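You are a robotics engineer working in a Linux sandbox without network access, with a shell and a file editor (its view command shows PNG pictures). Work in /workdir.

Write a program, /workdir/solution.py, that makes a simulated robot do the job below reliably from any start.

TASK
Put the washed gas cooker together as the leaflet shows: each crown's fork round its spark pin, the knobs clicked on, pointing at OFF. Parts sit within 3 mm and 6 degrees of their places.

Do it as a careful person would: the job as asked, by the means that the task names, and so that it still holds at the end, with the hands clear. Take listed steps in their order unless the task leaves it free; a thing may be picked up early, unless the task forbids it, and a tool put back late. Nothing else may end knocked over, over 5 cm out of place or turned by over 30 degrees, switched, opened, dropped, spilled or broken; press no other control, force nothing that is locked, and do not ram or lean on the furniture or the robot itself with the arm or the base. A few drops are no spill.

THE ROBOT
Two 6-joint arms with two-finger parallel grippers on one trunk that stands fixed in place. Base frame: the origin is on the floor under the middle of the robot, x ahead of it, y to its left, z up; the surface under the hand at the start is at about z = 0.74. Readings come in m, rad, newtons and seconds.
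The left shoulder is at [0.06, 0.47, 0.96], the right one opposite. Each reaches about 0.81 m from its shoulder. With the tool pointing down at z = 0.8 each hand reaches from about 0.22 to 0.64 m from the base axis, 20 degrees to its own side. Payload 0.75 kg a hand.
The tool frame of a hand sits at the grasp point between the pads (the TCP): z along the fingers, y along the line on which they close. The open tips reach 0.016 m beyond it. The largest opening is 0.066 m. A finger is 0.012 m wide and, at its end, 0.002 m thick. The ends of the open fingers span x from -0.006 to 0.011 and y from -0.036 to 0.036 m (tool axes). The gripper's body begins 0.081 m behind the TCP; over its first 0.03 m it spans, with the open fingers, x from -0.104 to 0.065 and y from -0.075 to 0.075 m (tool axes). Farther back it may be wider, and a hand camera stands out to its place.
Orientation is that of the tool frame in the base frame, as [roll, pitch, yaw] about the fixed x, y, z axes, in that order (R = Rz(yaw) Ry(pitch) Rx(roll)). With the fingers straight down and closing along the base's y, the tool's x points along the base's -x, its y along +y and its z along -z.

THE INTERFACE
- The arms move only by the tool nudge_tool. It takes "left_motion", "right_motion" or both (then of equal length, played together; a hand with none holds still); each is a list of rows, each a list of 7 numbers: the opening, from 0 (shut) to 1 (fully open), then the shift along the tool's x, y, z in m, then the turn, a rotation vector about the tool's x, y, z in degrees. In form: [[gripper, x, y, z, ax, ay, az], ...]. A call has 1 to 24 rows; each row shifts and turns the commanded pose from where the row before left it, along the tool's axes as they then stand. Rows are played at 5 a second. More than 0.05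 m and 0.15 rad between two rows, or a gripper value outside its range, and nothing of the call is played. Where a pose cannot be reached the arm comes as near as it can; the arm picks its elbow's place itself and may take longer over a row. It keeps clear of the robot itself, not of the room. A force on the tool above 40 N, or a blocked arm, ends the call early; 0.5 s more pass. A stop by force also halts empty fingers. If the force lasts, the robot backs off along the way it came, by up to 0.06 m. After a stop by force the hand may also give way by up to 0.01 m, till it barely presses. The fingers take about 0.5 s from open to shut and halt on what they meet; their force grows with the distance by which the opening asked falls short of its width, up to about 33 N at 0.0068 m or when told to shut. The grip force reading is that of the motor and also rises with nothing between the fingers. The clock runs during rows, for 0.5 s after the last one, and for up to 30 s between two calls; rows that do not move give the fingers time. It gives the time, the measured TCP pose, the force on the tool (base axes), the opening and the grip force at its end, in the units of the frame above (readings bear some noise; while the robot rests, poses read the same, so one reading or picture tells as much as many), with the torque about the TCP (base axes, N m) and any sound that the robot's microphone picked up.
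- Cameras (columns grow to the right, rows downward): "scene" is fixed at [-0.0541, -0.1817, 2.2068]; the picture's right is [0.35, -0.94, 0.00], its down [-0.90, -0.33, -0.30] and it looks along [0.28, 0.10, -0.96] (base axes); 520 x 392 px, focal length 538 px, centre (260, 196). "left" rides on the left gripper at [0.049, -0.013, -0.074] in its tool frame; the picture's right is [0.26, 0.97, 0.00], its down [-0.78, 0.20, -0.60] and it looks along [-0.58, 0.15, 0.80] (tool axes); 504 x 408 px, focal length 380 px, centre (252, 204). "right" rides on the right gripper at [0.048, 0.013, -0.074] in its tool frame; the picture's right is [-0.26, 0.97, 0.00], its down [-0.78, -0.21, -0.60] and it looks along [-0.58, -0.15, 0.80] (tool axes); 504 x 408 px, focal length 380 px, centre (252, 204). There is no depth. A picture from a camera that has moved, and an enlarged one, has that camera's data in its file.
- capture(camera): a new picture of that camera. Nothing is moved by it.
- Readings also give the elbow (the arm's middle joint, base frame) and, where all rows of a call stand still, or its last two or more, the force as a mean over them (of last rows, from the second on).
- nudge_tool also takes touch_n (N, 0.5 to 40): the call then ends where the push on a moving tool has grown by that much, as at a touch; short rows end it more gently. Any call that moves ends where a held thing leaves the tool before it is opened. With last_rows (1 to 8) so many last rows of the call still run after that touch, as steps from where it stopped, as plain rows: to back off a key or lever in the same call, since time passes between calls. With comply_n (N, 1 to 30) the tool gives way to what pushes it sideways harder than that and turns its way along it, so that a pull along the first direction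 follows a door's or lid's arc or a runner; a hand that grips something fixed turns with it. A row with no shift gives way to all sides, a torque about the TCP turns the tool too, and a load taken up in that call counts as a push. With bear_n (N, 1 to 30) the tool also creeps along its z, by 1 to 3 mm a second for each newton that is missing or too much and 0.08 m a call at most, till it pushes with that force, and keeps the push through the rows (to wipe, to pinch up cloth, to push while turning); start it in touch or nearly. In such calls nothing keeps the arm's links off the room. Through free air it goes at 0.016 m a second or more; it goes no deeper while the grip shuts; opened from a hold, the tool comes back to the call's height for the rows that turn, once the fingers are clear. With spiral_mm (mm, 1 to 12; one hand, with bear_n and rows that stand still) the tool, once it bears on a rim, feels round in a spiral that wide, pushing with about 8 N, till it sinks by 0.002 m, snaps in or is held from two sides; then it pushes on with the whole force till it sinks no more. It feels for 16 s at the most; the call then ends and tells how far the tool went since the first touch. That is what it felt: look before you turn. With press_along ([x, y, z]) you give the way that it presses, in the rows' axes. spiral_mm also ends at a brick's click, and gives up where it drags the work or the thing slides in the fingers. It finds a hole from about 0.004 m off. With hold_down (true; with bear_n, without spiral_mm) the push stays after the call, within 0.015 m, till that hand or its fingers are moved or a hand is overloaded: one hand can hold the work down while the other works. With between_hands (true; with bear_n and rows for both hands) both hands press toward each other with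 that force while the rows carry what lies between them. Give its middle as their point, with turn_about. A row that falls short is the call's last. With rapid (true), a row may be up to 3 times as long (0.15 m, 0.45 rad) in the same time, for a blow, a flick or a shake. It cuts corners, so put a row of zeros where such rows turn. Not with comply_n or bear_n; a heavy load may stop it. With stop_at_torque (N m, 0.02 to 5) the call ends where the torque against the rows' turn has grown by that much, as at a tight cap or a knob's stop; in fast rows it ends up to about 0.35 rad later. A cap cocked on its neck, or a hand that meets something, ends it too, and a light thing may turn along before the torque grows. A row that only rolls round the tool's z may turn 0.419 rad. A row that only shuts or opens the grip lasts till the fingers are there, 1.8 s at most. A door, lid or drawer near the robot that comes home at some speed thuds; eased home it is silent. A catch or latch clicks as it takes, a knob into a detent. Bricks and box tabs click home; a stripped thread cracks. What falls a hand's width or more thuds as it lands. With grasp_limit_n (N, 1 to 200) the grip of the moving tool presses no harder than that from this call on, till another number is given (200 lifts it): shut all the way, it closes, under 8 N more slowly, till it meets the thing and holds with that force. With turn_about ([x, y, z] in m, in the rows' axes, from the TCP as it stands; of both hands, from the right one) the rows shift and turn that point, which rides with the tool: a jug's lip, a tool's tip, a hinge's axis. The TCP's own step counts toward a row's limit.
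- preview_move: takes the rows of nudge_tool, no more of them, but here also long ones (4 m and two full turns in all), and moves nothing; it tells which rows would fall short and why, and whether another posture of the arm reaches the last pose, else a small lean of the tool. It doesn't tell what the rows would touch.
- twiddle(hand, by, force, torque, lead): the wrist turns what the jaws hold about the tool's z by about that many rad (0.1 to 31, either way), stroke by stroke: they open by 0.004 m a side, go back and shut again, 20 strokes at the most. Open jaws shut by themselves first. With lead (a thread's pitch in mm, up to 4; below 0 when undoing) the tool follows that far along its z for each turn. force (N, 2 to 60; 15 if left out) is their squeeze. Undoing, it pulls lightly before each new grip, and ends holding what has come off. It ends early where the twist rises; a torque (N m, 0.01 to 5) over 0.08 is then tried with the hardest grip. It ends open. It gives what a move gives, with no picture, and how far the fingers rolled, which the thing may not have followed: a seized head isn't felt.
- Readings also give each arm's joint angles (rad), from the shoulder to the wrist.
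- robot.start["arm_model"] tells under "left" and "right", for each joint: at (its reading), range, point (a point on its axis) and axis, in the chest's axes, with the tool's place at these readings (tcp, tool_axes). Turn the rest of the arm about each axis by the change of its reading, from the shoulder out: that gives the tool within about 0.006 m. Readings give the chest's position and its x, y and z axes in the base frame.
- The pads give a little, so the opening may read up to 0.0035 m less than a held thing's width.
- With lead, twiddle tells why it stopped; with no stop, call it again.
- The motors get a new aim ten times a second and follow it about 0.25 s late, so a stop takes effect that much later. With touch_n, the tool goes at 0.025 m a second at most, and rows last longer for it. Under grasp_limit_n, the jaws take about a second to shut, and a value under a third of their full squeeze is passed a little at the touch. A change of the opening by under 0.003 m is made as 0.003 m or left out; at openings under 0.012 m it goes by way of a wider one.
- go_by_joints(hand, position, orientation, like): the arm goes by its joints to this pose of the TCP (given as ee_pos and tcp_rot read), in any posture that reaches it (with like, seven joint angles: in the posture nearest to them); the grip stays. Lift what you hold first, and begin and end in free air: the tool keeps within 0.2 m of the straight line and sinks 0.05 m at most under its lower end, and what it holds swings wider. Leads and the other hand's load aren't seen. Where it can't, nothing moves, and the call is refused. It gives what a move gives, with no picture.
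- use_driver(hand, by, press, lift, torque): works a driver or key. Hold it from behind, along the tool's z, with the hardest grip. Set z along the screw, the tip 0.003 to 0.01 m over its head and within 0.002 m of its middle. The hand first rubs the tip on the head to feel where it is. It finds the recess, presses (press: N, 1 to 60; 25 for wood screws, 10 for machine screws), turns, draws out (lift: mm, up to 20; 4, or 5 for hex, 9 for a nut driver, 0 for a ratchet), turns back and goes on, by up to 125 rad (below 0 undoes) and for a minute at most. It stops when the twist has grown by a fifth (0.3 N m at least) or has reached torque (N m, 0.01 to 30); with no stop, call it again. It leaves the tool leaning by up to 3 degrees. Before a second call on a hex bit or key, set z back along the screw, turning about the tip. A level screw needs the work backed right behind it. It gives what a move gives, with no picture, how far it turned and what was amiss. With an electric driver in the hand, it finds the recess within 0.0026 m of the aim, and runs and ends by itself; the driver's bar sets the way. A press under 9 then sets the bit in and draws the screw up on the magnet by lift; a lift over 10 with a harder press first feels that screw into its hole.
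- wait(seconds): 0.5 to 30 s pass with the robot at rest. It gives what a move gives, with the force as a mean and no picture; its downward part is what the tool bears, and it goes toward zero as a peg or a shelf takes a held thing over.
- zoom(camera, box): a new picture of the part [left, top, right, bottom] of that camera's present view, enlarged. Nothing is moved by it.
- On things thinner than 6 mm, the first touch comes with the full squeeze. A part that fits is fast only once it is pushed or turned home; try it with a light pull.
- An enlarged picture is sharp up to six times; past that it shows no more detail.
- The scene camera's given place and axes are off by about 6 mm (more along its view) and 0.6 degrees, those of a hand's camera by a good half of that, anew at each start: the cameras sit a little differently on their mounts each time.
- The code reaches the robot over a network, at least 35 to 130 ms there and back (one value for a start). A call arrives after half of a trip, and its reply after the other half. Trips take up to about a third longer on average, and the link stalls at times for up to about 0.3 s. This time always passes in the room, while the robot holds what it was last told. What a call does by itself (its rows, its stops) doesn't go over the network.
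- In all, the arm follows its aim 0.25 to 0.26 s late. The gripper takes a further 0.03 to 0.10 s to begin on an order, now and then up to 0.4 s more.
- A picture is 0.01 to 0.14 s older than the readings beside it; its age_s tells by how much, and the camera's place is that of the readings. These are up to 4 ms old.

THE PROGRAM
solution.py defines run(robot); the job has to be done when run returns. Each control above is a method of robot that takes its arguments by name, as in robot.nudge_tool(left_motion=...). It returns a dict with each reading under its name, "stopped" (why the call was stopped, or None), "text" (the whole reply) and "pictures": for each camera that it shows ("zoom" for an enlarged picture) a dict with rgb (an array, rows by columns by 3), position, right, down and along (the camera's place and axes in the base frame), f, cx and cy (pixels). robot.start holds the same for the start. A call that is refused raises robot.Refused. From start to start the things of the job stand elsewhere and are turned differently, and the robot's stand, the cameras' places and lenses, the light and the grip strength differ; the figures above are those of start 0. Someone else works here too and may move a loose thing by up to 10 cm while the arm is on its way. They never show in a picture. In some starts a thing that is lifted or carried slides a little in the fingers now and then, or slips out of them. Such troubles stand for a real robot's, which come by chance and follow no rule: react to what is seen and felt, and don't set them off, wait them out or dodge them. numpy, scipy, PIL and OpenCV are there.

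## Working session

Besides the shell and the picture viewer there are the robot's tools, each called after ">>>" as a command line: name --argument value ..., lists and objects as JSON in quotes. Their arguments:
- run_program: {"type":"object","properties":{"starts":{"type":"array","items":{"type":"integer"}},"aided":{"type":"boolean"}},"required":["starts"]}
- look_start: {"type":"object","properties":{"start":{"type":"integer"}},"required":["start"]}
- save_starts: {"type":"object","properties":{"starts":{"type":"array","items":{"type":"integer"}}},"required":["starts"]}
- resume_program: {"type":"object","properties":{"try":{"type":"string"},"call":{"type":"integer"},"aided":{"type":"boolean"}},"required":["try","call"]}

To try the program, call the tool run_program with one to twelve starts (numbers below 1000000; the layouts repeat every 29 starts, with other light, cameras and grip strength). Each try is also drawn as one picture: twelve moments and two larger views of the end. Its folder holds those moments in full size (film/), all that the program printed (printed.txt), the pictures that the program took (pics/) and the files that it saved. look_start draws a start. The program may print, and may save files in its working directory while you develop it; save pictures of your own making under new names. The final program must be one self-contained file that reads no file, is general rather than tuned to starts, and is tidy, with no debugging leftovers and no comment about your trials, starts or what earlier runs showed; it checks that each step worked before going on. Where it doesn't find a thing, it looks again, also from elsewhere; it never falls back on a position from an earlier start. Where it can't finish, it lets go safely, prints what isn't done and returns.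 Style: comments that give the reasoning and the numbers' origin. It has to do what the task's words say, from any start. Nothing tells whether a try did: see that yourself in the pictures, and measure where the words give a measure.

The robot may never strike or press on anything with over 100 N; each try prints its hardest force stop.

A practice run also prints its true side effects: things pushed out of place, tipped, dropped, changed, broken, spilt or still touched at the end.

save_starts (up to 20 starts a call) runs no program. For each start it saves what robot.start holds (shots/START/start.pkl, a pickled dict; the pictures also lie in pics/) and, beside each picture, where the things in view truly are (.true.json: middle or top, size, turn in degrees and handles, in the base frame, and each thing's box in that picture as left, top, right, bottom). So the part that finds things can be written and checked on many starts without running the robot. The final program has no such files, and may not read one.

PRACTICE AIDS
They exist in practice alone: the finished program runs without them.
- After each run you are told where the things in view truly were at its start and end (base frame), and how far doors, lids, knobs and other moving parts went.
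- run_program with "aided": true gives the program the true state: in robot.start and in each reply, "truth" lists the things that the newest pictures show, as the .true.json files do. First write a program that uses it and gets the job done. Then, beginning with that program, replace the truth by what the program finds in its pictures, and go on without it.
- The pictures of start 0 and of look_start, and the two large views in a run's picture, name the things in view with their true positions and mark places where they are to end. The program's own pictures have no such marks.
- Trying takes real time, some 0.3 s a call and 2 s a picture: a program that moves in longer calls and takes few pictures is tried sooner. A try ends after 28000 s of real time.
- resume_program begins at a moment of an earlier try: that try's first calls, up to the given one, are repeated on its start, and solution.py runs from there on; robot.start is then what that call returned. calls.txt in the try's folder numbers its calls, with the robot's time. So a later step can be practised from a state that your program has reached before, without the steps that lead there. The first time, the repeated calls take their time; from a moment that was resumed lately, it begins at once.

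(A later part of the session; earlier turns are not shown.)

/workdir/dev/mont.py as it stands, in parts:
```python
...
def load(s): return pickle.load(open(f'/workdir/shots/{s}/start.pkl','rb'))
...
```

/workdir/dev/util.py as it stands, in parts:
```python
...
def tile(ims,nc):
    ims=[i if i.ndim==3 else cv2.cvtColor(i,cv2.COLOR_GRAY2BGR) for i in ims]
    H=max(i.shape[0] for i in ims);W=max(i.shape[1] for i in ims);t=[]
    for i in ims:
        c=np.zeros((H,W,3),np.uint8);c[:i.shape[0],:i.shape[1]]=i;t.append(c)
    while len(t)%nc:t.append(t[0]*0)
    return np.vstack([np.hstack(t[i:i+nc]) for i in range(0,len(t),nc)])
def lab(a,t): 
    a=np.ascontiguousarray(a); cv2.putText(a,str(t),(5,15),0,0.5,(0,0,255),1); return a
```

```bash
cd /workdir; ls; ls dev dev/src runs; cat dev/src/00_head.py dev/src/10_arm.py
```

```text
dev
pics
runs
shots
solution.py
start0
dev:
a.png
b.png
ba.py
ba.txt
ba0.pkl
ba1.pkl
ba2.pkl
ba2.py
ba3.py
e2.py
e3.py
e4.py
e5.py
e6.py
fing.py
kin.py
lay.py
m1.png
m2.png
mont.py
off.py
partviews.pkl
src
t1.py
t10.py
t11.py
t2.py
t3.py
t4.py
t5.py
t6.py
t7.py
t8.py
t9.py
tile.py
util.py
vis0.py

dev/src:
00_head.py
10_arm.py
20_vision.py
30_shapes.py
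40_calib.py

runs:
003_start0
004_start0
005_start0
006_start3
007_start0
008_start0
009_start0
009_start3
009_start7
"""Put the washed gas cooker together: crowns, caps, pot supports, then knobs.

The fixed camera finds the cooker and the parts. Each hand's camera is then
calibrated against its own fingers and against the cooker, because the joint
readings are degrees off. Every part is measured before the grasp, in the hand
and on its seat by fitting a model of its edges to the picture. A part that one
arm cannot carry to its seat with a nearly upright hand is first set down where
that arm, or the other one, can take it well.

Lengths are in metres, angles in radians, poses are 4 x 4 matrices in the base
frame unless their name says otherwise.
"""
import itertools

import cv2
import numpy as np
from scipy.spatial.transform import Rotation

MM = 0.001
DEG = np.pi / 180
UP = np.array([0.0, 0.0, 1.0])


class Trouble(Exception):
    """A step did not work out; the caller looks again and retries."""


# ---------------------------------------------------------------- poses

def rot_y(a):
    c, s = np.cos(a), np.sin(a)
    return np.array([[c, 0, s], [0, 1, 0], [-s, 0, c]])


def rot_z(a):
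    c, s = np.cos(a), np.sin(a)
    return np.array([[c, -s, 0], [s, c, 0], [0, 0, 1]])


def frame(position=(0, 0, 0), axes=np.eye(3)):
    pose = np.eye(4)
    pose[:3, :3], pose[:3, 3] = axes, position
    return pose


def level(position=(0, 0, 0), yaw=0.0):
    return frame(position, rot_z(yaw))


def inv(pose):
    return frame(-pose[:3, :3].T @ pose[:3, 3], pose[:3, :3].T)


def apply(pose, points):
    return np.asarray(points) @ pose[:3, :3].T + pose[:3, 3]


def from_twist(twist):
    """Pose from six numbers: a shift and a rotation vector."""
    return frame(twist[:3], cv2.Rodrigues(np.array(twist[3:], float))[0])


def to_twist(pose):
    return np.r_[pose[:3, 3], Rotation.from_matrix(pose[:3, :3]).as_rotvec()]


def shifted(pose, shift):
    return frame(pose[:3, 3] + shift, pose[:3, :3])


def blend(a, b, share):
    return a @ from_twist(share * to_twist(inv(a) @ b))


def yaw_of(pose):
    return np.arctan2(pose[1, 0] - pose[0, 1], pose[0, 0] + pose[1, 1])


def tilt_of(pose):
    return np.arccos(np.clip(pose[2, 2], -1, 1))


def wrap(angle, period=2 * np.pi):
    return (angle + period / 2) % period - period / 2


def norm(vector):
    return float(np.linalg.norm(vector))


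def unit(vectors):
    return vectors / (np.linalg.norm(vectors, axis=-1, keepdims=True) + 1e-12)


def hand_axes(heading, lean):
    """Fingers down, then leant toward `heading`, the way the hand's camera looks.

    The fingers always close along a level line."""
    return rot_z(heading) @ rot_y(-lean) @ np.diag([-1.0, 1.0, -1.0])


# ---------------------------------------------------------------- arms

# Link sizes and joint ranges as robot.start["arm_model"] gives them. The last
# three axes meet in the wrist, so the joints follow from a pose in closed form.
UPPER_ARM = np.array([0.06, 0.0, 0.30])
FOREARM, HAND = 0.30, 0.1998
JOINT_LOW = np.array([-3.05, -1.81, 0.035, -3.05, -1.83, -3.05])
JOINT_HIGH = np.array([3.05, 1.22, 3.10, 3.05, 2.19, 3.05])
FULL_OPENING = 0.066
# Folded inward over the robot's own base, where it hides none of the table.
PARKED = np.array([1.45, -0.45, 1.95, 0.0, 1.64, 0.0])


class Arm:
    """One arm. `reading` and `command` are in the terms of the motors' readings;
    `pose` is where the fingers really are, by the calibration in `errors`."""

    def __init__(self, robot, side):
        self.robot, self.side = robot, side
        self.sign = 1 if side == "right" else -1
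        self.shoulder = (np.array(robot.start["chest position"])
                         + robot.start["arm_model"][side]["point"][1])
        self.errors = np.zeros(len(ARM_ERRORS))
        self.grip = 1.0
        self._take(robot.start)
        self.command = self.reading
        self.mount = None

    def _take(self, reply):
        self.reply = reply
        axes = Rotation.from_euler("xyz", reply[self.side + "_tcp_rot"]).as_matrix()
        self.reading = frame(reply[self.side + "_ee_pos"], axes)
        self.width = reply[self.side + "_width"]
        self.force = np.array(reply[self.side + "_contact_force"])

    def forward(self, q):
        axes = rot_z(self.sign * q[0]) @ rot_y(q[1])
        elbow = self.shoulder + axes @ UPPER_ARM
        axes = axes @ rot_y(q[2])
        wrist = elbow + FOREARM * axes[:, 2]
        axes = axes @ rot_z(self.sign * q[3]) @ rot_y(q[4]) @ rot_z(self.sign * q[5])
        return frame(wrist + HAND * axes[:, 2], axes)

    def joints(self, pose):
        """Joint angles for a pose; beyond its reach the arm is stretched toward it."""
        w = pose[:3, 3] - HAND * pose[:3, 2] - self.shoulder
        upper, crank = norm(UPPER_ARM), np.arctan2(UPPER_ARM[0], UPPER_ARM[2])
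        cos = np.clip((w @ w - upper ** 2 - FOREARM ** 2) / (2 * upper * FOREARM), -1, 1)
        bend, azimuth = np.arccos(cos), np.arctan2(w[1], w[0])
        raised = (np.arctan2(np.hypot(w[0], w[1]), w[2]) - crank
                  - np.arctan2(FOREARM * np.sin(bend), upper + FOREARM * cos))
        r = (rot_z(azimuth) @ rot_y(raised + bend + crank)).T @ pose[:3, :3]
        return np.array([self.sign * azimuth, raised, bend + crank,
                         self.sign * np.arctan2(r[1, 2], r[0, 2]),
                         np.arccos(np.clip(r[2, 2], -1, 1)),
                         self.sign * np.arctan2(r[2, 1], -r[2, 0])])

    def stretch(self, pose):
        return norm(pose[:3, 3] - HAND * pose[:3, 2] - self.shoulder)

    def reaches(self, pose, stretch=0.600):
        """Straight, the arm spans 0.606 m. The margins leave room for the joints'
        errors and keep the wrist from lying straight, where it flips."""
        if self.stretch(pose) > stretch:
            return False
        q = self.joints(pose)
        return bool(np.all(q > JOINT_LOW + 0.15) and np.all(q < JOINT_HIGH - 0.1)
                    and q[4] > 0.3 and abs(q[3]) < 1.7)

    @staticmethod
    def _joint_errors(q, errors):
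        """Fixed offsets, and a give of the wrist that grows as the hand leans out."""
        return errors[:6] + errors[6] * np.sin(q[1] + q[2] + q[4]) * np.eye(6)[4]

    def actual(self, reading, errors=None):
        errors = self.errors if errors is None else errors
        q = self.joints(reading)
        pose = self.forward(q + self._joint_errors(q, errors)) @ from_twist(errors[7:13])
        return shifted(pose, errors[13:])

    def as_read(self, pose):
        """The reading at which the fingers really are at `pose`."""
        q = self.joints(shifted(pose, -self.errors[13:]) @ inv(from_twist(self.errors[7:13])))
        return self.forward(q - self._joint_errors(q, self.errors))

    @property
    def pose(self):
        return self.actual(self.reading)

    def play(self, commands, rest=0, **options):
        """Play commanded poses, then `rest` still rows. Returns why it stopped early, or None."""
        rows, last = [], self.command
        for command in commands:
            step = to_twist(inv(last) @ command)
            count = int(max(norm(step[:3]) / 0.045, norm(step[3:]) / 0.14)) + 1
            start = last
            for k in range(1, count + 1):
                here = blend(start, command, k / count)
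                step, last = to_twist(inv(last) @ here), here
                rows.append([float(v) for v in (self.grip, *step[:3], *step[3:] / DEG)])
        rows += [[float(self.grip)] + [0.0] * 6] * rest
        for k in range(0, len(rows), 24):
            self._take(self.robot.nudge_tool(**{self.side + "_motion": rows[k:k + 24]}, **options))
            if self.reply["stopped"]:
                self.command = self.reading
                return self.reply["stopped"]
        self.command = last
        return None

    def swing(self, goal, step=0.035):
        """Go to a reading by turning all joints evenly, never lower than either end."""
        a, b = self.joints(self.command), self.joints(goal)
        floor = min(self.command[2, 3], goal[2, 3])
        path = [self.forward(a + (b - a) * s) for s in np.linspace(0, 1, 11)]
        steps = [to_twist(inv(p) @ q) for p, q in zip(path, path[1:])]
        count = int(10 * max(max(norm(s[:3]) / step, norm(s[3:]) / 0.13) for s in steps)) + 1
        path = [self.forward(a + (b - a) * k / count) for k in range(1, count + 1)]
        return self.play([shifted(p, UP * max(0, floor - p[2, 3])) for p in path], rest=1)

    def set_grip(self, opening, **options):
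        self.grip = float(np.clip(opening / FULL_OPENING, 0, 1))
        return self.play([], rest=3, **options)


# What is unknown about an arm, as standard deviations: the six joint offsets (the
# wrist's make up most of the stated 2 to 6 degrees), the wrist's give, and what
# is left over at the fingers and at the shoulder.
ARM_ERRORS = np.r_[np.array([0.7, 0.7, 0.7, 3, 3, 3, 0.5]) * DEG,
                   [1 * MM] * 3, [0.3 * DEG] * 3, [1.5 * MM] * 3]
```

```bash
cd /workdir; cat dev/src/20_vision.py dev/src/30_shapes.py dev/src/40_calib.py
```

```text
# ---------------------------------------------------------------- fitting edges

class View:
    """A picture with its camera. An outline is a function of the eye's place in a
    thing's own frame that gives points on the visible edges and their directions."""

    def __init__(self, picture):
        self.rgb, self.f = np.asarray(picture["rgb"]), picture["f"]
        self.centre = np.array([picture["cx"], picture["cy"]]) - 0.5
        axes = np.array([picture["right"], picture["down"], picture["along"]]).T
        self.given = frame(picture["position"], Rotation.from_matrix(axes).as_matrix())
        self.camera = self.given
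        self.free = np.zeros(self.rgb.shape[:2], np.uint8)
        self.free[3:-3, 3:-3] = 1
        # The root evens out the contrast between black parts and bright steel.
        image = cv2.GaussianBlur(16 * np.sqrt(self.rgb.astype(np.float32) + 4), (0, 0), 0.8)
        self.gx = cv2.Sobel(image, cv2.CV_32F, 1, 0) / 8
        self.gy = cv2.Sobel(image, cv2.CV_32F, 0, 1) / 8

    def project(self, points):
        """Pixels of points given in the camera's frame."""
        return self.centre + self.f * points[..., :2] / np.maximum(points[..., 2:], 1e-3)

    def pixels(self, points):
        return self.project(apply(inv(self.camera), points))

    def on_plane(self, pixels, height):
        rays = np.c_[(np.atleast_2d(pixels) - self.centre) / self.f, np.ones(np.size(pixels) // 2)]
        rays = rays @ self.camera[:3, :3].T
        return self.camera[:3, 3] + rays * (height - self.camera[2, 3]) / rays[:, 2:]

    def sample(self, image, pixels):
        return cv2.remap(image, pixels.astype(np.float32), None, cv2.INTER_LINEAR)

    def is_free(self, pixels):
        return self.sample(self.free, pixels[None])[0] > 0

    def hide(self, points, margin=3):
        """Mask out the hull of these points (base frame) as standing in the way."""
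        local = apply(inv(self.camera), points)
        pixels = self.project(local[local[:, 2] > 0.005])
        if len(pixels) > 2:
            hull = cv2.convexHull(np.clip(pixels, -5000, 5000).round().astype(np.int32))
            cv2.fillConvexPoly(self.free, hull, 0)
            cv2.polylines(self.free, [hull], True, 0, 2 * margin + 1)

    def _trace(self, local, directions):
        pixels = self.project(local)
        return pixels, unit(self.project(local + 1e-4 * directions) - pixels)

    def match(self, outline, poses, blur):
        """For each pose, how well edges in the picture run along the outline (about 0 to 1)."""
        power = (self.gx ** 2 + self.gy ** 2).mean(2) + 2.5 ** 2
        doubled = np.dstack([(self.gy ** 2 - self.gx ** 2).mean(2), (-2 * self.gx * self.gy).mean(2)])
        field = cv2.GaussianBlur(doubled * (self.free / power)[..., None], (0, 0), blur)
        poses = inv(self.camera) @ np.array(poses)
        points, directions = outline(inv(poses[len(poses) // 2])[:3, 3])
        scores = []
        for batch in np.array_split(poses.astype(np.float32), len(poses) // 500 + 1):
            axes = batch[:, :3, :3].transpose(0, 2, 1)
            pixels, t = self._trace(points @ axes + batch[:, None, :3, 3], directions @ axes)
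            got = self.sample(field, pixels)
            scores.append((got[..., 0] * (t[..., 0] ** 2 - t[..., 1] ** 2)
                           + got[..., 1] * 2 * t[..., 0] * t[..., 1]).mean(1))
        return np.concatenate(scores)

    def edges(self, pixels, along, reach):
        """The offset across `along` to the likeliest edge near each pixel, and its weight."""
        across = np.stack([along[:, 1], -along[:, 0]], 1)
        steps = np.arange(-reach - 1, reach + 1.01, 0.5)
        slope = 0
        for side in (-1.5, 0, 1.5):
            at = (pixels + side * along)[:, None] + steps[None, :, None] * across[:, None]
            slope = slope + (self.sample(self.gx, at) * across[:, 0, None, None]
                             + self.sample(self.gy, at) * across[:, 1, None, None]) / 3
        slope = np.sqrt((slope ** 2).mean(2))
        a, b, c = slope[:, :-2], slope[:, 1:-1], slope[:, 2:]
        weight = np.where((b > a) & (b >= c) & (b > 1), b * b / (b * b + 9), 0)
        offset = steps[1:-1] + 0.25 * np.clip((a - c) / np.minimum(a - 2 * b + c, -1e-6), -1, 1)
        best = np.arange(len(b)), (weight * np.exp(-0.5 * (offset / (0.6 * reach)) ** 2)).argmax(1)
        return across, offset[best], weight[best]

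    def fit(self, outline, prior, spread, start=None, reaches=(6, 5, 4, 3, 3, 2, 2)):
        """Pull a pose onto the picture's edges.

        `spread` is the covariance of the pose about `prior` (or its six standard
        deviations) in the thing's own frame; `reaches` are the search widths in
        pixels, one for each round."""
        spread = np.diag(np.square(spread)) if np.ndim(spread) == 1 else spread
        stiffness = np.linalg.inv(spread)
        pose = prior if start is None else start
        for reach in reaches:
            seen = inv(self.camera) @ pose
            points, directions = outline(inv(seen)[:3, 3])
            local = apply(seen, points)
            pixels, along = self._trace(local, directions @ seen[:3, :3].T)
            keep = self.is_free(pixels) & (local[:, 2] > 0.02)
            if keep.sum() < 8:
                return Fit(pose, np.zeros((6, 6)), 0.0, 0.0)
            points, local = points[keep], local[keep]
            across, offset, weight = self.edges(pixels[keep], along[keep], reach)
            pull = np.c_[across, -(across * local[:, :2]).sum(1) / local[:, 2]] * self.f / local[:, 2:]
            pull = pull @ seen[:3, :3]
            slopes = np.c_[pull, np.cross(points, pull)]
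            away, step = to_twist(inv(prior) @ pose), np.zeros(6)
            for _ in range(5):
                trust = weight / (1 + ((offset - slopes @ step) / (0.3 * reach)) ** 2)
                information = slopes.T @ (slopes * trust[:, None])
                step = np.linalg.solve(information + stiffness, slopes.T @ (trust * offset) - stiffness @ away)
            pose = pose @ from_twist(step)
        hits = (weight * (np.abs(offset - slopes @ step) < 1)).sum()
        return Fit(pose, information, hits, hits / len(weight))

    def search(self, outline, guesses, spread, blur, tries=3):
        """Fit from the best few of many guessed poses and keep the best result."""
        scores, fits = self.match(outline, guesses, blur), []
        places = np.array(guesses)[:, :3].reshape(-1, 12) * np.tile([0.03, 0.03, 0.03, 1], 3)
        for _ in range(tries):
            k = scores.argmax()
            fits.append(self.fit(outline, guesses[k], spread, reaches=(8, 6, 5, 4, 3, 3, 2, 2)))
            scores[np.linalg.norm(places - places[k], axis=1) < 4 * MM] = -1
        return max(fits, key=lambda found: found.hits)


class Fit:
    """A fitted pose. `hits` counts the outline's points that lie within a pixel of
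    an edge, weighted by contrast; `share` is their part of those in view."""

    def __init__(self, pose, information, hits, share):
        self.pose, self.information, self.hits, self.share = pose, information, hits, share


def grid(pose, reach, step):
    """Poses shifted over a level square round `pose`."""
    steps = np.arange(-reach, reach + step / 2, step)
    poses = np.tile(pose, (len(steps) ** 2, 1, 1))
    poses[:, :2, 3] += np.array(list(itertools.product(steps, steps)))
    return poses


def ring(centre, radius, count):
    """Points of a level circle, their directions and their outward normals."""
    angles = (np.arange(count) + 0.5) * 2 * np.pi / count
    out = np.c_[np.cos(angles), np.sin(angles), np.zeros(count)]
    return np.asarray(centre) + radius * out, np.cross(UP, out), out


def circle(centre, radius, count, eye=None, facing=0.0, rise=0.0):
    """A level circle. With an eye, only where the wall at it faces the eye; the
    wall's normal rises by `rise` for a cone, and a negative radius looks inward."""
    points, directions, out = ring(centre, abs(radius), count)
    if eye is None:
        return points, directions
    normals = unit(np.sign(radius) * out + rise * UP)
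    keep = (normals * unit(eye - points)).sum(1) > facing
    return points[keep], directions[keep]


def line(a, b, count):
    a, b = np.array(a, float), np.array(b, float)
    return a + np.outer((np.arange(count) + 0.5) / count, b - a), np.tile(unit(b - a), (count, 1))


def rod(a, b, radius, count, eye):
    """The two sides of a round rod, as the eye sees them."""
    points, directions = line(a, b, count)
    toward = eye - a - directions[0] * ((eye - a) @ directions[0])
    sine = radius / norm(toward)
    side = np.cross(directions[0], unit(toward)) * np.sqrt(max(0, 1 - sine ** 2))
    return [(points + radius * (sine * unit(toward) + s * side), directions) for s in (1, -1)]


def joined(edges):
    return np.vstack([e[0] for e in edges]), np.vstack([e[1] for e in edges])


# ---------------------------------------------------------------- the things

# All sizes were measured in pictures from several sides.
# A finger: its inner face narrows to a 10 mm edge, 16.5 mm beyond the TCP.
TIP = np.array([2.9, 0, 16.5]) * MM
FINGER = np.array([[7.8, 0, 16.5], [-2.0, 0, 16.5], [-18.6, 4.5, -30],
                   [7.8, 2.1, 16.5], [17.2, 22.2, -30]]) * MM
# The thick root of a finger, which hides much when the fingers are near each other.
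FINGER_ROOT = np.array([[x, y, z] for x in (-24, 21) for y in (3, 27) for z in (-27, -60)]) * MM

# The cooker's frame lies on its top under the middle burner; x points from the
# knobs to the burners, which is also the way to OFF and to the spark pins.
COOKER_HEIGHT = 55 * MM
COOKER_FRONT, COOKER_BACK, COOKER_SIDE, COOKER_BEVEL = -130.7 * MM, 85 * MM, 250.5 * MM, 4 * MM
BURNERS = (166.7 * MM, 0.0, -166.7 * MM)
DISH_FOOT, DISH_TOP, DISH_HEIGHT = 54.15 * MM, 50.5 * MM, 5.75 * MM
SOCKET_HEIGHT = 15.6 * MM
STEM_X, STEM_RADIUS, STEM_HEIGHT = -105.1 * MM, 2.9 * MM, 13 * MM
SIZES = ("small", "medium", "large")
SOCKET = dict(zip(SIZES, np.array([15.7, 17.3, 18.8]) * MM))
BORE = dict(zip(SIZES, np.array([8.7, 10.25, 11.8]) * MM))
PIN_X = dict(zip(SIZES, np.array([27.2, 31.3, 35.4]) * MM))


def finger_points(points, opening):
    return [(points + [0, opening / 2, 0]) * [1, side, 1] for side in (1, -1)]


def finger_outline(opening):
    edges = []
    for near, far, root, outer, outer_root in finger_points(FINGER, opening):
        edges += [line(near + 0.1 * (far - near), far + 0.1 * (near - far), 10),
                  line(far + 0.03 * (root - far), far + 0.8 * (root - far), 24),
                  line(outer + 0.03 * (outer_root - outer), outer + 0.55 * (outer_root - outer), 24)]
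    return lambda eye: joined(edges)


def socket_edges(y, size, eye):
    return [circle((0, y, SOCKET_HEIGHT), SOCKET[size], 36),
            circle((0, y, SOCKET_HEIGHT), BORE[size], 24),
            circle((0, y, DISH_HEIGHT), SOCKET[size], 36, eye, 0.25)]


def cooker_outline(sizes):
    """`sizes` names each burner's socket, or holds None where it is unknown or covered."""
    def outline(eye):
        edges = []
        for y, size in zip(BURNERS, sizes):
            edges += [circle((0, y, 0), DISH_FOOT, 90, eye, 0.25, (DISH_FOOT - DISH_TOP) / DISH_HEIGHT),
                      circle((0, y, DISH_HEIGHT), DISH_TOP, 90),
                      circle((STEM_X, y, STEM_HEIGHT), STEM_RADIUS, 12)]
            edges += rod((STEM_X, y, 2 * MM), (STEM_X, y, STEM_HEIGHT - MM), STEM_RADIUS, 5, eye)
            edges += socket_edges(y, size, eye) if size else []
        # The top's rounded edges are sharp only where they stand against the table.
        b = COOKER_BEVEL
        corners = np.array([(COOKER_BACK - b, COOKER_SIDE - b, -b), (COOKER_BACK - b, b - COOKER_SIDE, -b),
                            (COOKER_FRONT + b, b - COOKER_SIDE, -b), (COOKER_FRONT + b, COOKER_SIDE - b, -b)])
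        for start, end in zip(corners, np.roll(corners, -1, 0)):
            out = np.cross(UP, unit(end - start))
            if (eye - start) @ out < 0:
                sides = rod(start, end, b, int(norm(end - start) / (5 * MM)), eye)
                edges.append(max(sides, key=lambda side: side[0][0] @ out))
        return joined(edges)
    return outline


# ---------------------------------------------------------------- calibration

def finger_hulls(arm, pose):
    """Corner points (base frame) of the blade and of the root of each finger."""
    blade = np.vstack([FINGER, FINGER * [-1, 1, 1] + [2 * TIP[0] * 0, 0, 0] * np.zeros((1, 3))][:1])
    blade = np.vstack([blade, [[-18.6 * MM, 22.2 * MM, -30 * MM], [17.2 * MM, 4.5 * MM, -30 * MM]]])
    return [apply(pose, points) for shape in (blade, FINGER_ROOT) for points in finger_points(shape, arm.width)]


def find_mount(arm, view):
    """The camera's true pose in the hand, from where the open fingers show."""
    nominal = arm.nominal_mount
    view.camera = nominal
    outline = finger_outline(arm.width)
    steps = np.arange(-9, 9.1, 1.5) * MM
    guesses = [frame(shift) for shift in itertools.product(steps, repeat=3)]
    start = guesses[view.match(outline, guesses, 2.0).argmax()]
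    # The mount is off by about 3 mm and a quarter of a degree.
    found = view.fit(outline, frame(), [3 * MM] * 3 + [0.25 * DEG] * 3, start, (8, 6, 5, 4, 3, 3, 2, 2))
    found.pose = inv(found.pose) @ nominal
    return found


class Calibration:
    """A Kalman filter over the cooker's place and both arms' errors, fed with
    pictures of the cooker from the hands."""

    COOKER_SPREAD = np.array([15 * MM, 15 * MM, 3 * MM, 1.5 * DEG])
    # What a single view departs from the model by: play in the joints, noise in the readings.
    VIEW_SPREAD = np.array([0.5 * MM] * 3 + [0.2 * DEG] * 3)

    def __init__(self, arms):
        self.arms = arms
        self.state = np.zeros(4 + 2 * len(ARM_ERRORS))
        self.forget()

    def forget(self):
        self.covariance = np.diag(np.r_[self.COOKER_SPREAD, ARM_ERRORS, ARM_ERRORS] ** 2)

    def put_cooker(self, pose):
        self.state[:4] = *pose[:3, 3], yaw_of(pose)
        self.covariance[:4], self.covariance[:, :4] = 0, 0
        self.covariance[:4, :4] = np.diag(self.COOKER_SPREAD ** 2)

    @property
    def cooker(self):
        return level(self.state[:3], self.state[3])

    def _slots(self, arm):
        return 4 + len(ARM_ERRORS) * self.arms.index(arm) + np.arange(len(ARM_ERRORS))

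    def _cooker_in_hand(self, arm, reading, state):
        return inv(arm.actual(reading, state[self._slots(arm)])) @ level(state[:3], state[3])

    def update(self, arm, view, outline, wide=False):
        """Fit the cooker in a view from `arm`. If it fits, learn from it and move the
        view's camera to where the fit shows it to be."""
        expected = self._cooker_in_hand(arm, view.reading, self.state)
        slopes = np.zeros((6, len(self.state)))
        for k in np.r_[:4, self._slots(arm)]:
            nudged = self.state + 1e-5 * np.eye(len(self.state))[k]
            slopes[:, k] = to_twist(inv(expected) @ self._cooker_in_hand(arm, view.reading, nudged)) / 1e-5
        play = np.array([to_twist(inv(expected) @ from_twist(1e-5 * axis) @ expected) / 1e-5
                         for axis in np.eye(6)]).T * self.VIEW_SPREAD
        spread = slopes @ self.covariance @ slopes.T + play @ play.T
        cooker = self.cooker
        view.camera = cooker @ inv(expected) @ arm.mount
        if wide:
            # Before calibration the camera may look 10 degrees amiss.
            turns = np.arange(-13, 13.1, 0.5) * DEG
            guesses = [view.camera @ from_twist([0, 0, depth, 0, 0, roll]) for roll in np.arange(-6, 7, 2) * DEG
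                       for depth in (-10 * MM, 0, 10 * MM)]
            pans = np.tile(np.eye(4), (len(turns) ** 2, 1, 1))
            pans[:, :3, :3] = Rotation.from_rotvec([(a, b, 0) for a in turns for b in turns]).as_matrix()
            guesses = np.concatenate([g @ pans @ inv(view.camera) @ cooker for g in guesses])
            scores = view.match(outline, guesses, 2.5)
            fits = [view.fit(outline, cooker, 4 * spread, guesses[k], (10, 8, 6, 5, 4, 3, 3, 2, 2))
                    for k in np.argsort(-scores)[:12:2]]
        else:
            guesses = grid(cooker, 4 * MM, 0.5 * MM)
            starts = (cooker, guesses[view.match(outline, guesses, 1.0).argmax()])
            fits = [view.fit(outline, cooker, 4 * spread, start, (5, 4, 3, 3, 2, 2)) for start in starts]
        # Edge points err alike by about 2 pixels, hence the factors of 4.
        found = max(fits, key=lambda fit: fit.hits)
        found.good = found.hits > 25 and found.share > 0.3
        if found.good:
            after = np.linalg.inv(np.linalg.inv(spread) + found.information / 4)
            gain = self.covariance @ slopes.T @ np.linalg.inv(spread)
            self.state = self.state + gain @ to_twist(inv(cooker) @ found.pose)
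            self.covariance = self.covariance - gain @ (spread - after) @ gain.T
            for each in self.arms:
                each.errors = self.state[self._slots(each)]
            view.camera = self.cooker @ inv(found.pose) @ view.camera
        return found
```

```bash
cd /workdir; cat dev/off.py dev/t11.py dev/e6.py dev/util.py dev/lay.py
```

```text
from util import *
import glob,time
exec(''.join(open(f).read() for f in sorted(glob.glob('/workdir/dev/src/*.py'))))
class Fake:
    def __init__(s,start): s.start=start
def NOM(h): return frame([.0486,.0129*(1 if h=='right' else -1),-.0738],Rotation.from_euler('xyz',[-36.65,0,90+14.83*(1 if h=='right' else -1)],degrees=True).as_matrix())
def overlay(v,outline,pose,a=None,col=(0,0,255),k=1):
    if a is None: a=cv2.resize((255*(v.rgb[:,:,::-1]/255.)**.6).astype(np.uint8),None,fx=k,fy=k,interpolation=cv2.INTER_CUBIC)
    P,_=outline(apply(inv(pose),v.camera[:3,3])); uv=v.pixels(apply(pose,P))
    for u in np.round((uv[v.is_free(uv)]+.5)*k-.5).astype(int): a[u[1],u[0]]=col
    return a
from off import *
import itertools
out=[];ims=[]
for run in sys.argv[1:]:
    S,truth,start=pickle.load(open(f'runs/{run}/data.pkl','rb')); rob=Fake(start); arms=[Arm(rob,s) for s in('left','right')]; A={a.side:a for a in arms}
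    c=[t for t in truth if 'cooker' in t['name']][0]; CK=level(c['centre'][:2]+[.795],(c['yaw']+90)*DEG)@level([.015,0,0])
    cal=Calibration(arms); cal.put_cooker(CK)
    for a in arms:
        X=[inv(s['reading'][a.side])@View(s['pic']).given for s in S if s['cam']==a.side]; print('nom',np.mean([to_twist(inv(NOM(a.side))@x) for x in X],0)*1000,np.std([to_twist(inv(NOM(a.side))@x) for x in X],0)*1000)
        a.nominal_mount=NOM(a.side); F=[find_mount(a,View(s['pic'])) for s in S if s['cam']==a.side and s['tag']=='cal']
        print([round(f.share,2) for f in F],np.std([to_twist(inv(a.nominal_mount)@f.pose) for f in F],0)*1000); a.mount=max(F,key=lambda f:f.hits).pose
    def mk(s):
        a=A[s['cam']]; v=View(s['pic']); v.reading=v.given@inv(a.nominal_mount); v.camera=a.mount
        for H in finger_hulls(a,frame()): v.hide(H)
        v.camera=a.actual(v.reading)@a.mount
        return v
    V=[(A[s['cam']],mk(s)) for s in S if s['tag']=='cal']
    sizes=[None]*3
    for rep in range(3):
        cal.forget(); seen={}
        for a,v in V:
            t0=time.time(); before=a.actual(v.reading)@a.mount; seen[a]=seen.get(a,0)+1; f=cal.update(a,v,cooker_outline(sizes),wide=rep==0 and seen[a]<=4)
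            if rep!=1: print(rep,a.side[0],round(f.hits),round(f.share,2),(to_twist(inv(before)@v.camera)*[1000,1000,1000,57.3,57.3,57.3]).round(1),round(time.time()-t0,1),end=' | ' if seen[a]%2 else '\n')
        if rep==0:
            sc=np.array([[sum(v.fit(lambda eye:joined(socket_edges(y,sz,eye)),cal.cooker,[.5*MM]*3+[1e-4]*3,reaches=(3,2,2)).hits for a,v in V) for sz in SIZES] for y in BURNERS]); print(sc.round())
            sizes=[SIZES[k] for k in max(itertools.permutations(range(3)),key=lambda p:sc[range(3),p].sum())]
    print(run,sizes,'cooker',(to_twist(inv(CK)@cal.cooker)*[1000,1000,1000,57.3,57.3,57.3]).round(1))
    for a in arms: print(np.degrees(a.errors[:7]).round(2),(1000*a.errors[7:10]).round(1),np.degrees(a.errors[10:13]).round(2),(1000*a.errors[13:]).round(1))
    for s in S:
        if isinstance(s['tag'],dict): v=mk(s); out.append((s['tag'],v.rgb,v.f,v.centre,v.camera,v.free,cal.cooker,CK))
    a=V[1][1].rgb[:,:,::-1].copy(); a[V[1][1].free==0,2]=200; ims.append(overlay(V[1][1],cooker_outline(sizes),cal.cooker,a))
pickle.dump(out,open('dev/partviews.pkl','wb'))
cv2.imwrite('dev/a.png',tile(ims,3))
import pickle
def run(robot):
    arms={s:Arm(robot,s) for s in('left','right')}; S=[]
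    truth=robot.start['truth']
    def shot(cam,tag,box=None):
        r=robot.capture(camera=cam) if box is None else robot.zoom(camera=cam,box=[float(b) for b in box])
        S.append(dict(cam=cam,tag=tag,pic=list(r['pictures'].values())[0],reading={s:a.reading for s,a in arms.items()},width={s:a.width for s,a in arms.items()})); return r
    for a in arms.values():
        a.play([shifted(a.command,UP*max(0,1.03-a.command[2,3]))]); a.swing(a.forward(PARKED))
    truth=shot('scene','full')['truth']; v=View(S[-1]['pic'])
    for x in(0.36,0.62):
        for y in(0.45,0,-0.45):
            px=v.pixels(np.array([[x+i*.19,y+j*.28,.75] for i in(-1,1) for j in(-1,1)])); lo=np.maximum(px.min(0),0); hi=np.minimum(px.max(0),[520,392])
            shot('scene','tile',[*lo,*hi])
    c=[t for t in truth if 'cooker' in t['name']][0]; CK=level(c['centre'][:2]+[.795],(c['yaw']+90)*DEG)@level([.015,0,0])
    for y in BURNERS:
        px=v.pixels(apply(CK,np.array([[-.025+i*.11,y+j*.09,0] for i in(-1,1) for j in(-1,1)]))); shot('scene','burner',[*px.min(0),*px.max(0)])
    for s,a in arms.items():
        for dy,dist,turn,lean in[(.12,.2,0,-10),(.15,.14,0,0),(.15,.14,-80,0),(.15,.14,80,0),(.0,.14,0,20),(.08,.12,-30,0)]:
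            P=apply(CK,[-.03,0,0]); P[1]=np.clip(P[1]-a.sign*dy,-.3,.3) ; az=np.arctan2(*(P-a.shoulder)[1::-1])
            for dl in range(0,40,5):
                R=hand_axes(az+turn*DEG*a.sign,(lean+dl)*DEG); M=frame(P-R@[-.3*dist,0,dist-.03],R)
                if a.reaches(M,.59): break
            else: continue
            a.swing(M); shot(s,'cal')
        for t in truth:
            if 'cooker' in t['name'] or 'leaf' in t['name']: continue
            P=np.array(t['centre'])
            if min(arms.values(),key=lambda b:norm(b.shoulder-P)) is not a: continue
            az=np.arctan2(*(P-a.shoulder)[1::-1]); dist=.10 if 'support' in t['name'] else .06
            for dl in range(0,50,5):
                R=hand_axes(az,dl*DEG); M=frame(P-R@[-.015 if dist<.1 else -.03,0,dist+.013],R)
                if a.reaches(frame(P-R@[0,0,.013],R)) and a.reaches(M): break
            a.swing(shifted(M,UP*max(0,.92-M[2,3]))); a.swing(M); shot(s,t); a.swing(shifted(M,UP*max(0,.92-M[2,3])))
        a.swing(a.forward(PARKED))
    pickle.dump((S,truth,{k:v for k,v in robot.start.items()}),open('data.pkl','wb'))
import sys; sys.path.insert(0,'/workdir/dev')
import numpy as np, cv2, pickle, json
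np.set_printoptions(linewidth=200,suppress=True,precision=4)
def tile(ims,nc):
    ims=[i if i.ndim==3 else cv2.cvtColor(i,cv2.COLOR_GRAY2BGR) for i in ims]
    H=max(i.shape[0] for i in ims);W=max(i.shape[1] for i in ims);t=[]
    for i in ims:
        c=np.zeros((H,W,3),np.uint8);c[:i.shape[0],:i.shape[1]]=i;t.append(c)
    while len(t)%nc:t.append(t[0]*0)
    return np.vstack([np.hstack(t[i:i+nc]) for i in range(0,len(t),nc)])
def lab(a,t): 
    a=np.ascontiguousarray(a); cv2.putText(a,str(t),(5,15),0,0.5,(0,0,255),1); return a
import json,pickle,numpy as np
for s in range(29):
    th={}
    for c in ['scene','left','right']:
        for t in json.load(open(f'shots/{s}/pics/000_{c}.true.json'))['things']:
            th[(t['name'],tuple(t['centre']))]=t
    d=pickle.load(open(f'shots/{s}/start.pkl','rb'))
    o=f"{s}: L{d['left_ee_pos']} R{d['right_ee_pos']} chest{d['chest position']} n={len(th)}\n   "
    for k,t in sorted(th.items()):
        n=''.join(w[0] for w in t['name'].split()[:-1])+t['name'].split()[-1][:3]
        o+=f" {n}({t['centre'][0]:.2f},{t['centre'][1]:.2f},{t['yaw']:.0f})"
        if 'cooker' in t['name']: o+=str(t['size'])+str(t['foot_top_z'])
        if t['tilt']: o+='TILT'
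    print(o)
```

View /workdir/start0/pics/000_scene.png

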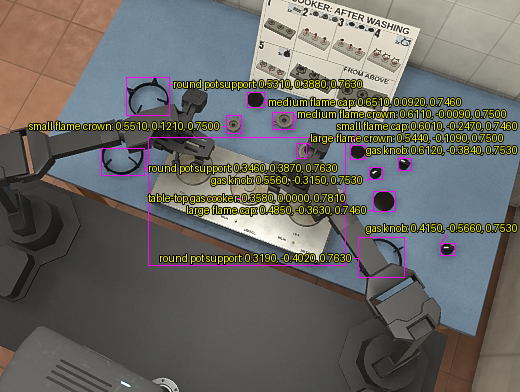

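```bash
cd /workdir; cat > dev/t12.py <<'E'
from off import *
PV=pickle.load(open('dev/partviews.pkl','rb'))
for i,p in enumerate(PV): print(i,p[0]['name'],p[0]['centre'],p[0]['size'],p[0]['yaw'],p[0].get('foot_top_z'), (p[4][:3,3]-p[0]['centre']).round(3))
print(PV[0][0])
ims=[lab((255*(p[1][:,:,::-1]/255.)**.7).astype(np.uint8),f"{i} {p[0]['name']}") for i,p in enumerate(PV[:12])]
cv2.imwrite('dev/a.png',tile(ims,4))
E
python dev/t12.py
```

```text
0 round pot support [0.346, 0.387, 0.763] [0.119, 0.119, 0.046] 28.0 [0.74, 0.786] [-0.074  0.012  0.19 ]
1 small flame crown [0.551, 0.121, 0.75] [0.042, 0.053, 0.021] -80.0 [0.74, 0.761] [-0.063  0.035  0.148]
2 round pot support [0.531, 0.388, 0.763] [0.119, 0.119, 0.046] -135.0 [0.74, 0.786] [-0.076  0.002  0.192]
3 medium flame cap [0.651, 0.092, 0.746] [0.051, 0.051, 0.011] -85.0 [0.74, 0.751] [-0.13   0.071  0.066]
4 large flame crown [0.544, -0.109, 0.75] [0.058, 0.069, 0.021] -22.0 [0.74, 0.761] [-0.064 -0.027  0.146]
5 large flame cap [0.485, -0.363, 0.746] [0.059, 0.059, 0.011] 89.0 [0.74, 0.751] [-0.054  0.003  0.148]
6 small flame cap [0.601, -0.247, 0.746] [0.043, 0.043, 0.011] -162.0 [0.74, 0.751] [-0.056 -0.004  0.146]
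7 medium flame crown [0.611, -0.009, 0.75] [0.05, 0.061, 0.021] 31.0 [0.74, 0.761] [-0.11  -0.077  0.067]
8 round pot support [0.319, -0.402, 0.763] [0.119, 0.119, 0.046] 3.0 [0.74, 0.786] [-0.07  -0.001  0.186]
9 gas knob [0.612, -0.384, 0.753] [0.032, 0.032, 0.026] -3.0 [0.74, 0.766] [-0.055  0.009  0.148]
10 gas knob [0.415, -0.566, 0.753] [0.032, 0.032, 0.026] 19.0 [0.74, 0.766] [-0.042  0.032  0.142]
11 gas knob [0.556, -0.315, 0.753] [0.032, 0.032, 0.026] 49.0 [0.74, 0.766] [-0.056 -0.003  0.147]
12 large flame crown [0.591, 0.053, 0.75] [0.058, 0.069, 0.021] -73.0 [0.74, 0.761] [-0.126  0.071  0.099]
13 round pot support [0.365, 0.467, 0.763] [0.119, 0.119, 0.046] 176.0 [0.74, 0.786] [-0.088 -0.012  0.195]
14 small flame crown [0.582, 0.348, 0.75] [0.042, 0.053, 0.021] 63.0 [0.74, 0.761] [-0.076 -0.002  0.156]
15 small flame cap [0.638, 0.17, 0.746] [0.043, 0.043, 0.011] -71.0 [0.74, 0.751] [-0.121  0.038  0.124]
16 round pot support [0.56, 0.509, 0.763] [0.119, 0.119, 0.046] 132.0 [0.74, 0.786] [-0.091 -0.024  0.197]
17 medium flame crown [0.645, 0.249, 0.75] [0.05, 0.061, 0.021] 115.0 [0.74, 0.761] [-0.114  0.02   0.134]
18 medium flame cap [0.562, 0.163, 0.746] [0.051, 0.051, 0.011] -105.0 [0.74, 0.751] [-0.086  0.03   0.15 ]
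19 large flame cap [0.613, -0.086, 0.746] [0.059, 0.059, 0.011] -177.0 [0.74, 0.751] [-0.111 -0.064  0.102]
20 round pot support [0.346, -0.352, 0.763] [0.119, 0.119, 0.046] -12.0 [0.74, 0.786] [-0.081 -0.018  0.19 ]
21 gas knob [0.462, -0.224, 0.753] [0.032, 0.032, 0.026] 86.0 [0.74, 0.766] [-0.064 -0.025  0.155]
22 gas knob [0.385, -0.212, 0.753] [0.032, 0.032, 0.026] -45.0 [0.74, 0.766] [-0.063 -0.035  0.152]
23 gas knob [0.59, -0.211, 0.753] [0.032, 0.032, 0.026] -145.0 [0.74, 0.766] [-0.075 -0.024  0.148]
24 round pot support [0.351, 0.335, 0.763] [0.119, 0.119, 0.046] 13.0 [0.74, 0.786] [-0.077  0.026  0.19 ]
25 small flame crown [0.568, 0.205, 0.75] [0.042, 0.053, 0.021] -60.0 [0.74, 0.761] [-0.065  0.02   0.153]
26 round pot support [0.582, 0.38, 0.763] [0.119, 0.119, 0.046] -39.0 [0.74, 0.786] [-0.084  0.002  0.19 ]
27 medium flame crown [0.563, 0.091, 0.75] [0.05, 0.061, 0.021] -153.0 [0.74, 0.761] [-0.087  0.051  0.131]
28 medium flame cap [0.555, 0.008, 0.746] [0.051, 0.051, 0.011] -99.0 [0.74, 0.751] [-0.102  0.078  0.1  ]
29 large flame crown [0.617, -0.251, 0.75] [0.058, 0.069, 0.021] -176.0 [0.74, 0.761] [-0.07  -0.013  0.141]
30 large flame cap [0.48, -0.559, 0.746] [0.059, 0.059, 0.011] -10.0 [0.74, 0.751] [-0.052  0.025  0.145]
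31 small flame cap [0.563, -0.106, 0.746] [0.043, 0.043, 0.011] -62.0 [0.74, 0.751] [-0.073 -0.039  0.135]
32 round pot support [0.282, -0.475, 0.763] [0.119, 0.119, 0.046] 138.0 [0.74, 0.786] [-0.072  0.013  0.183]
33 gas knob [0.434, -0.347, 0.753] [0.032, 0.032, 0.026] -11.0 [0.74, 0.766] [-0.057 -0.007  0.146]
34 gas knob [0.463, -0.42, 0.753] [0.032, 0.032, 0.026] 100.0 [0.74, 0.766] [-0.058  0.005  0.146]
35 gas knob [0.623, -0.398, 0.753] [0.032, 0.032, 0.026] -61.0 [0.74, 0.766] [-0.059  0.005  0.147]
{'name': 'round pot support', 'centre': [0.346, 0.387, 0.763], 'size': [0.119, 0.119, 0.046], 'yaw': 28.0, 'tilt': 0, 'foot_top_z': [0.74, 0.786]}
```

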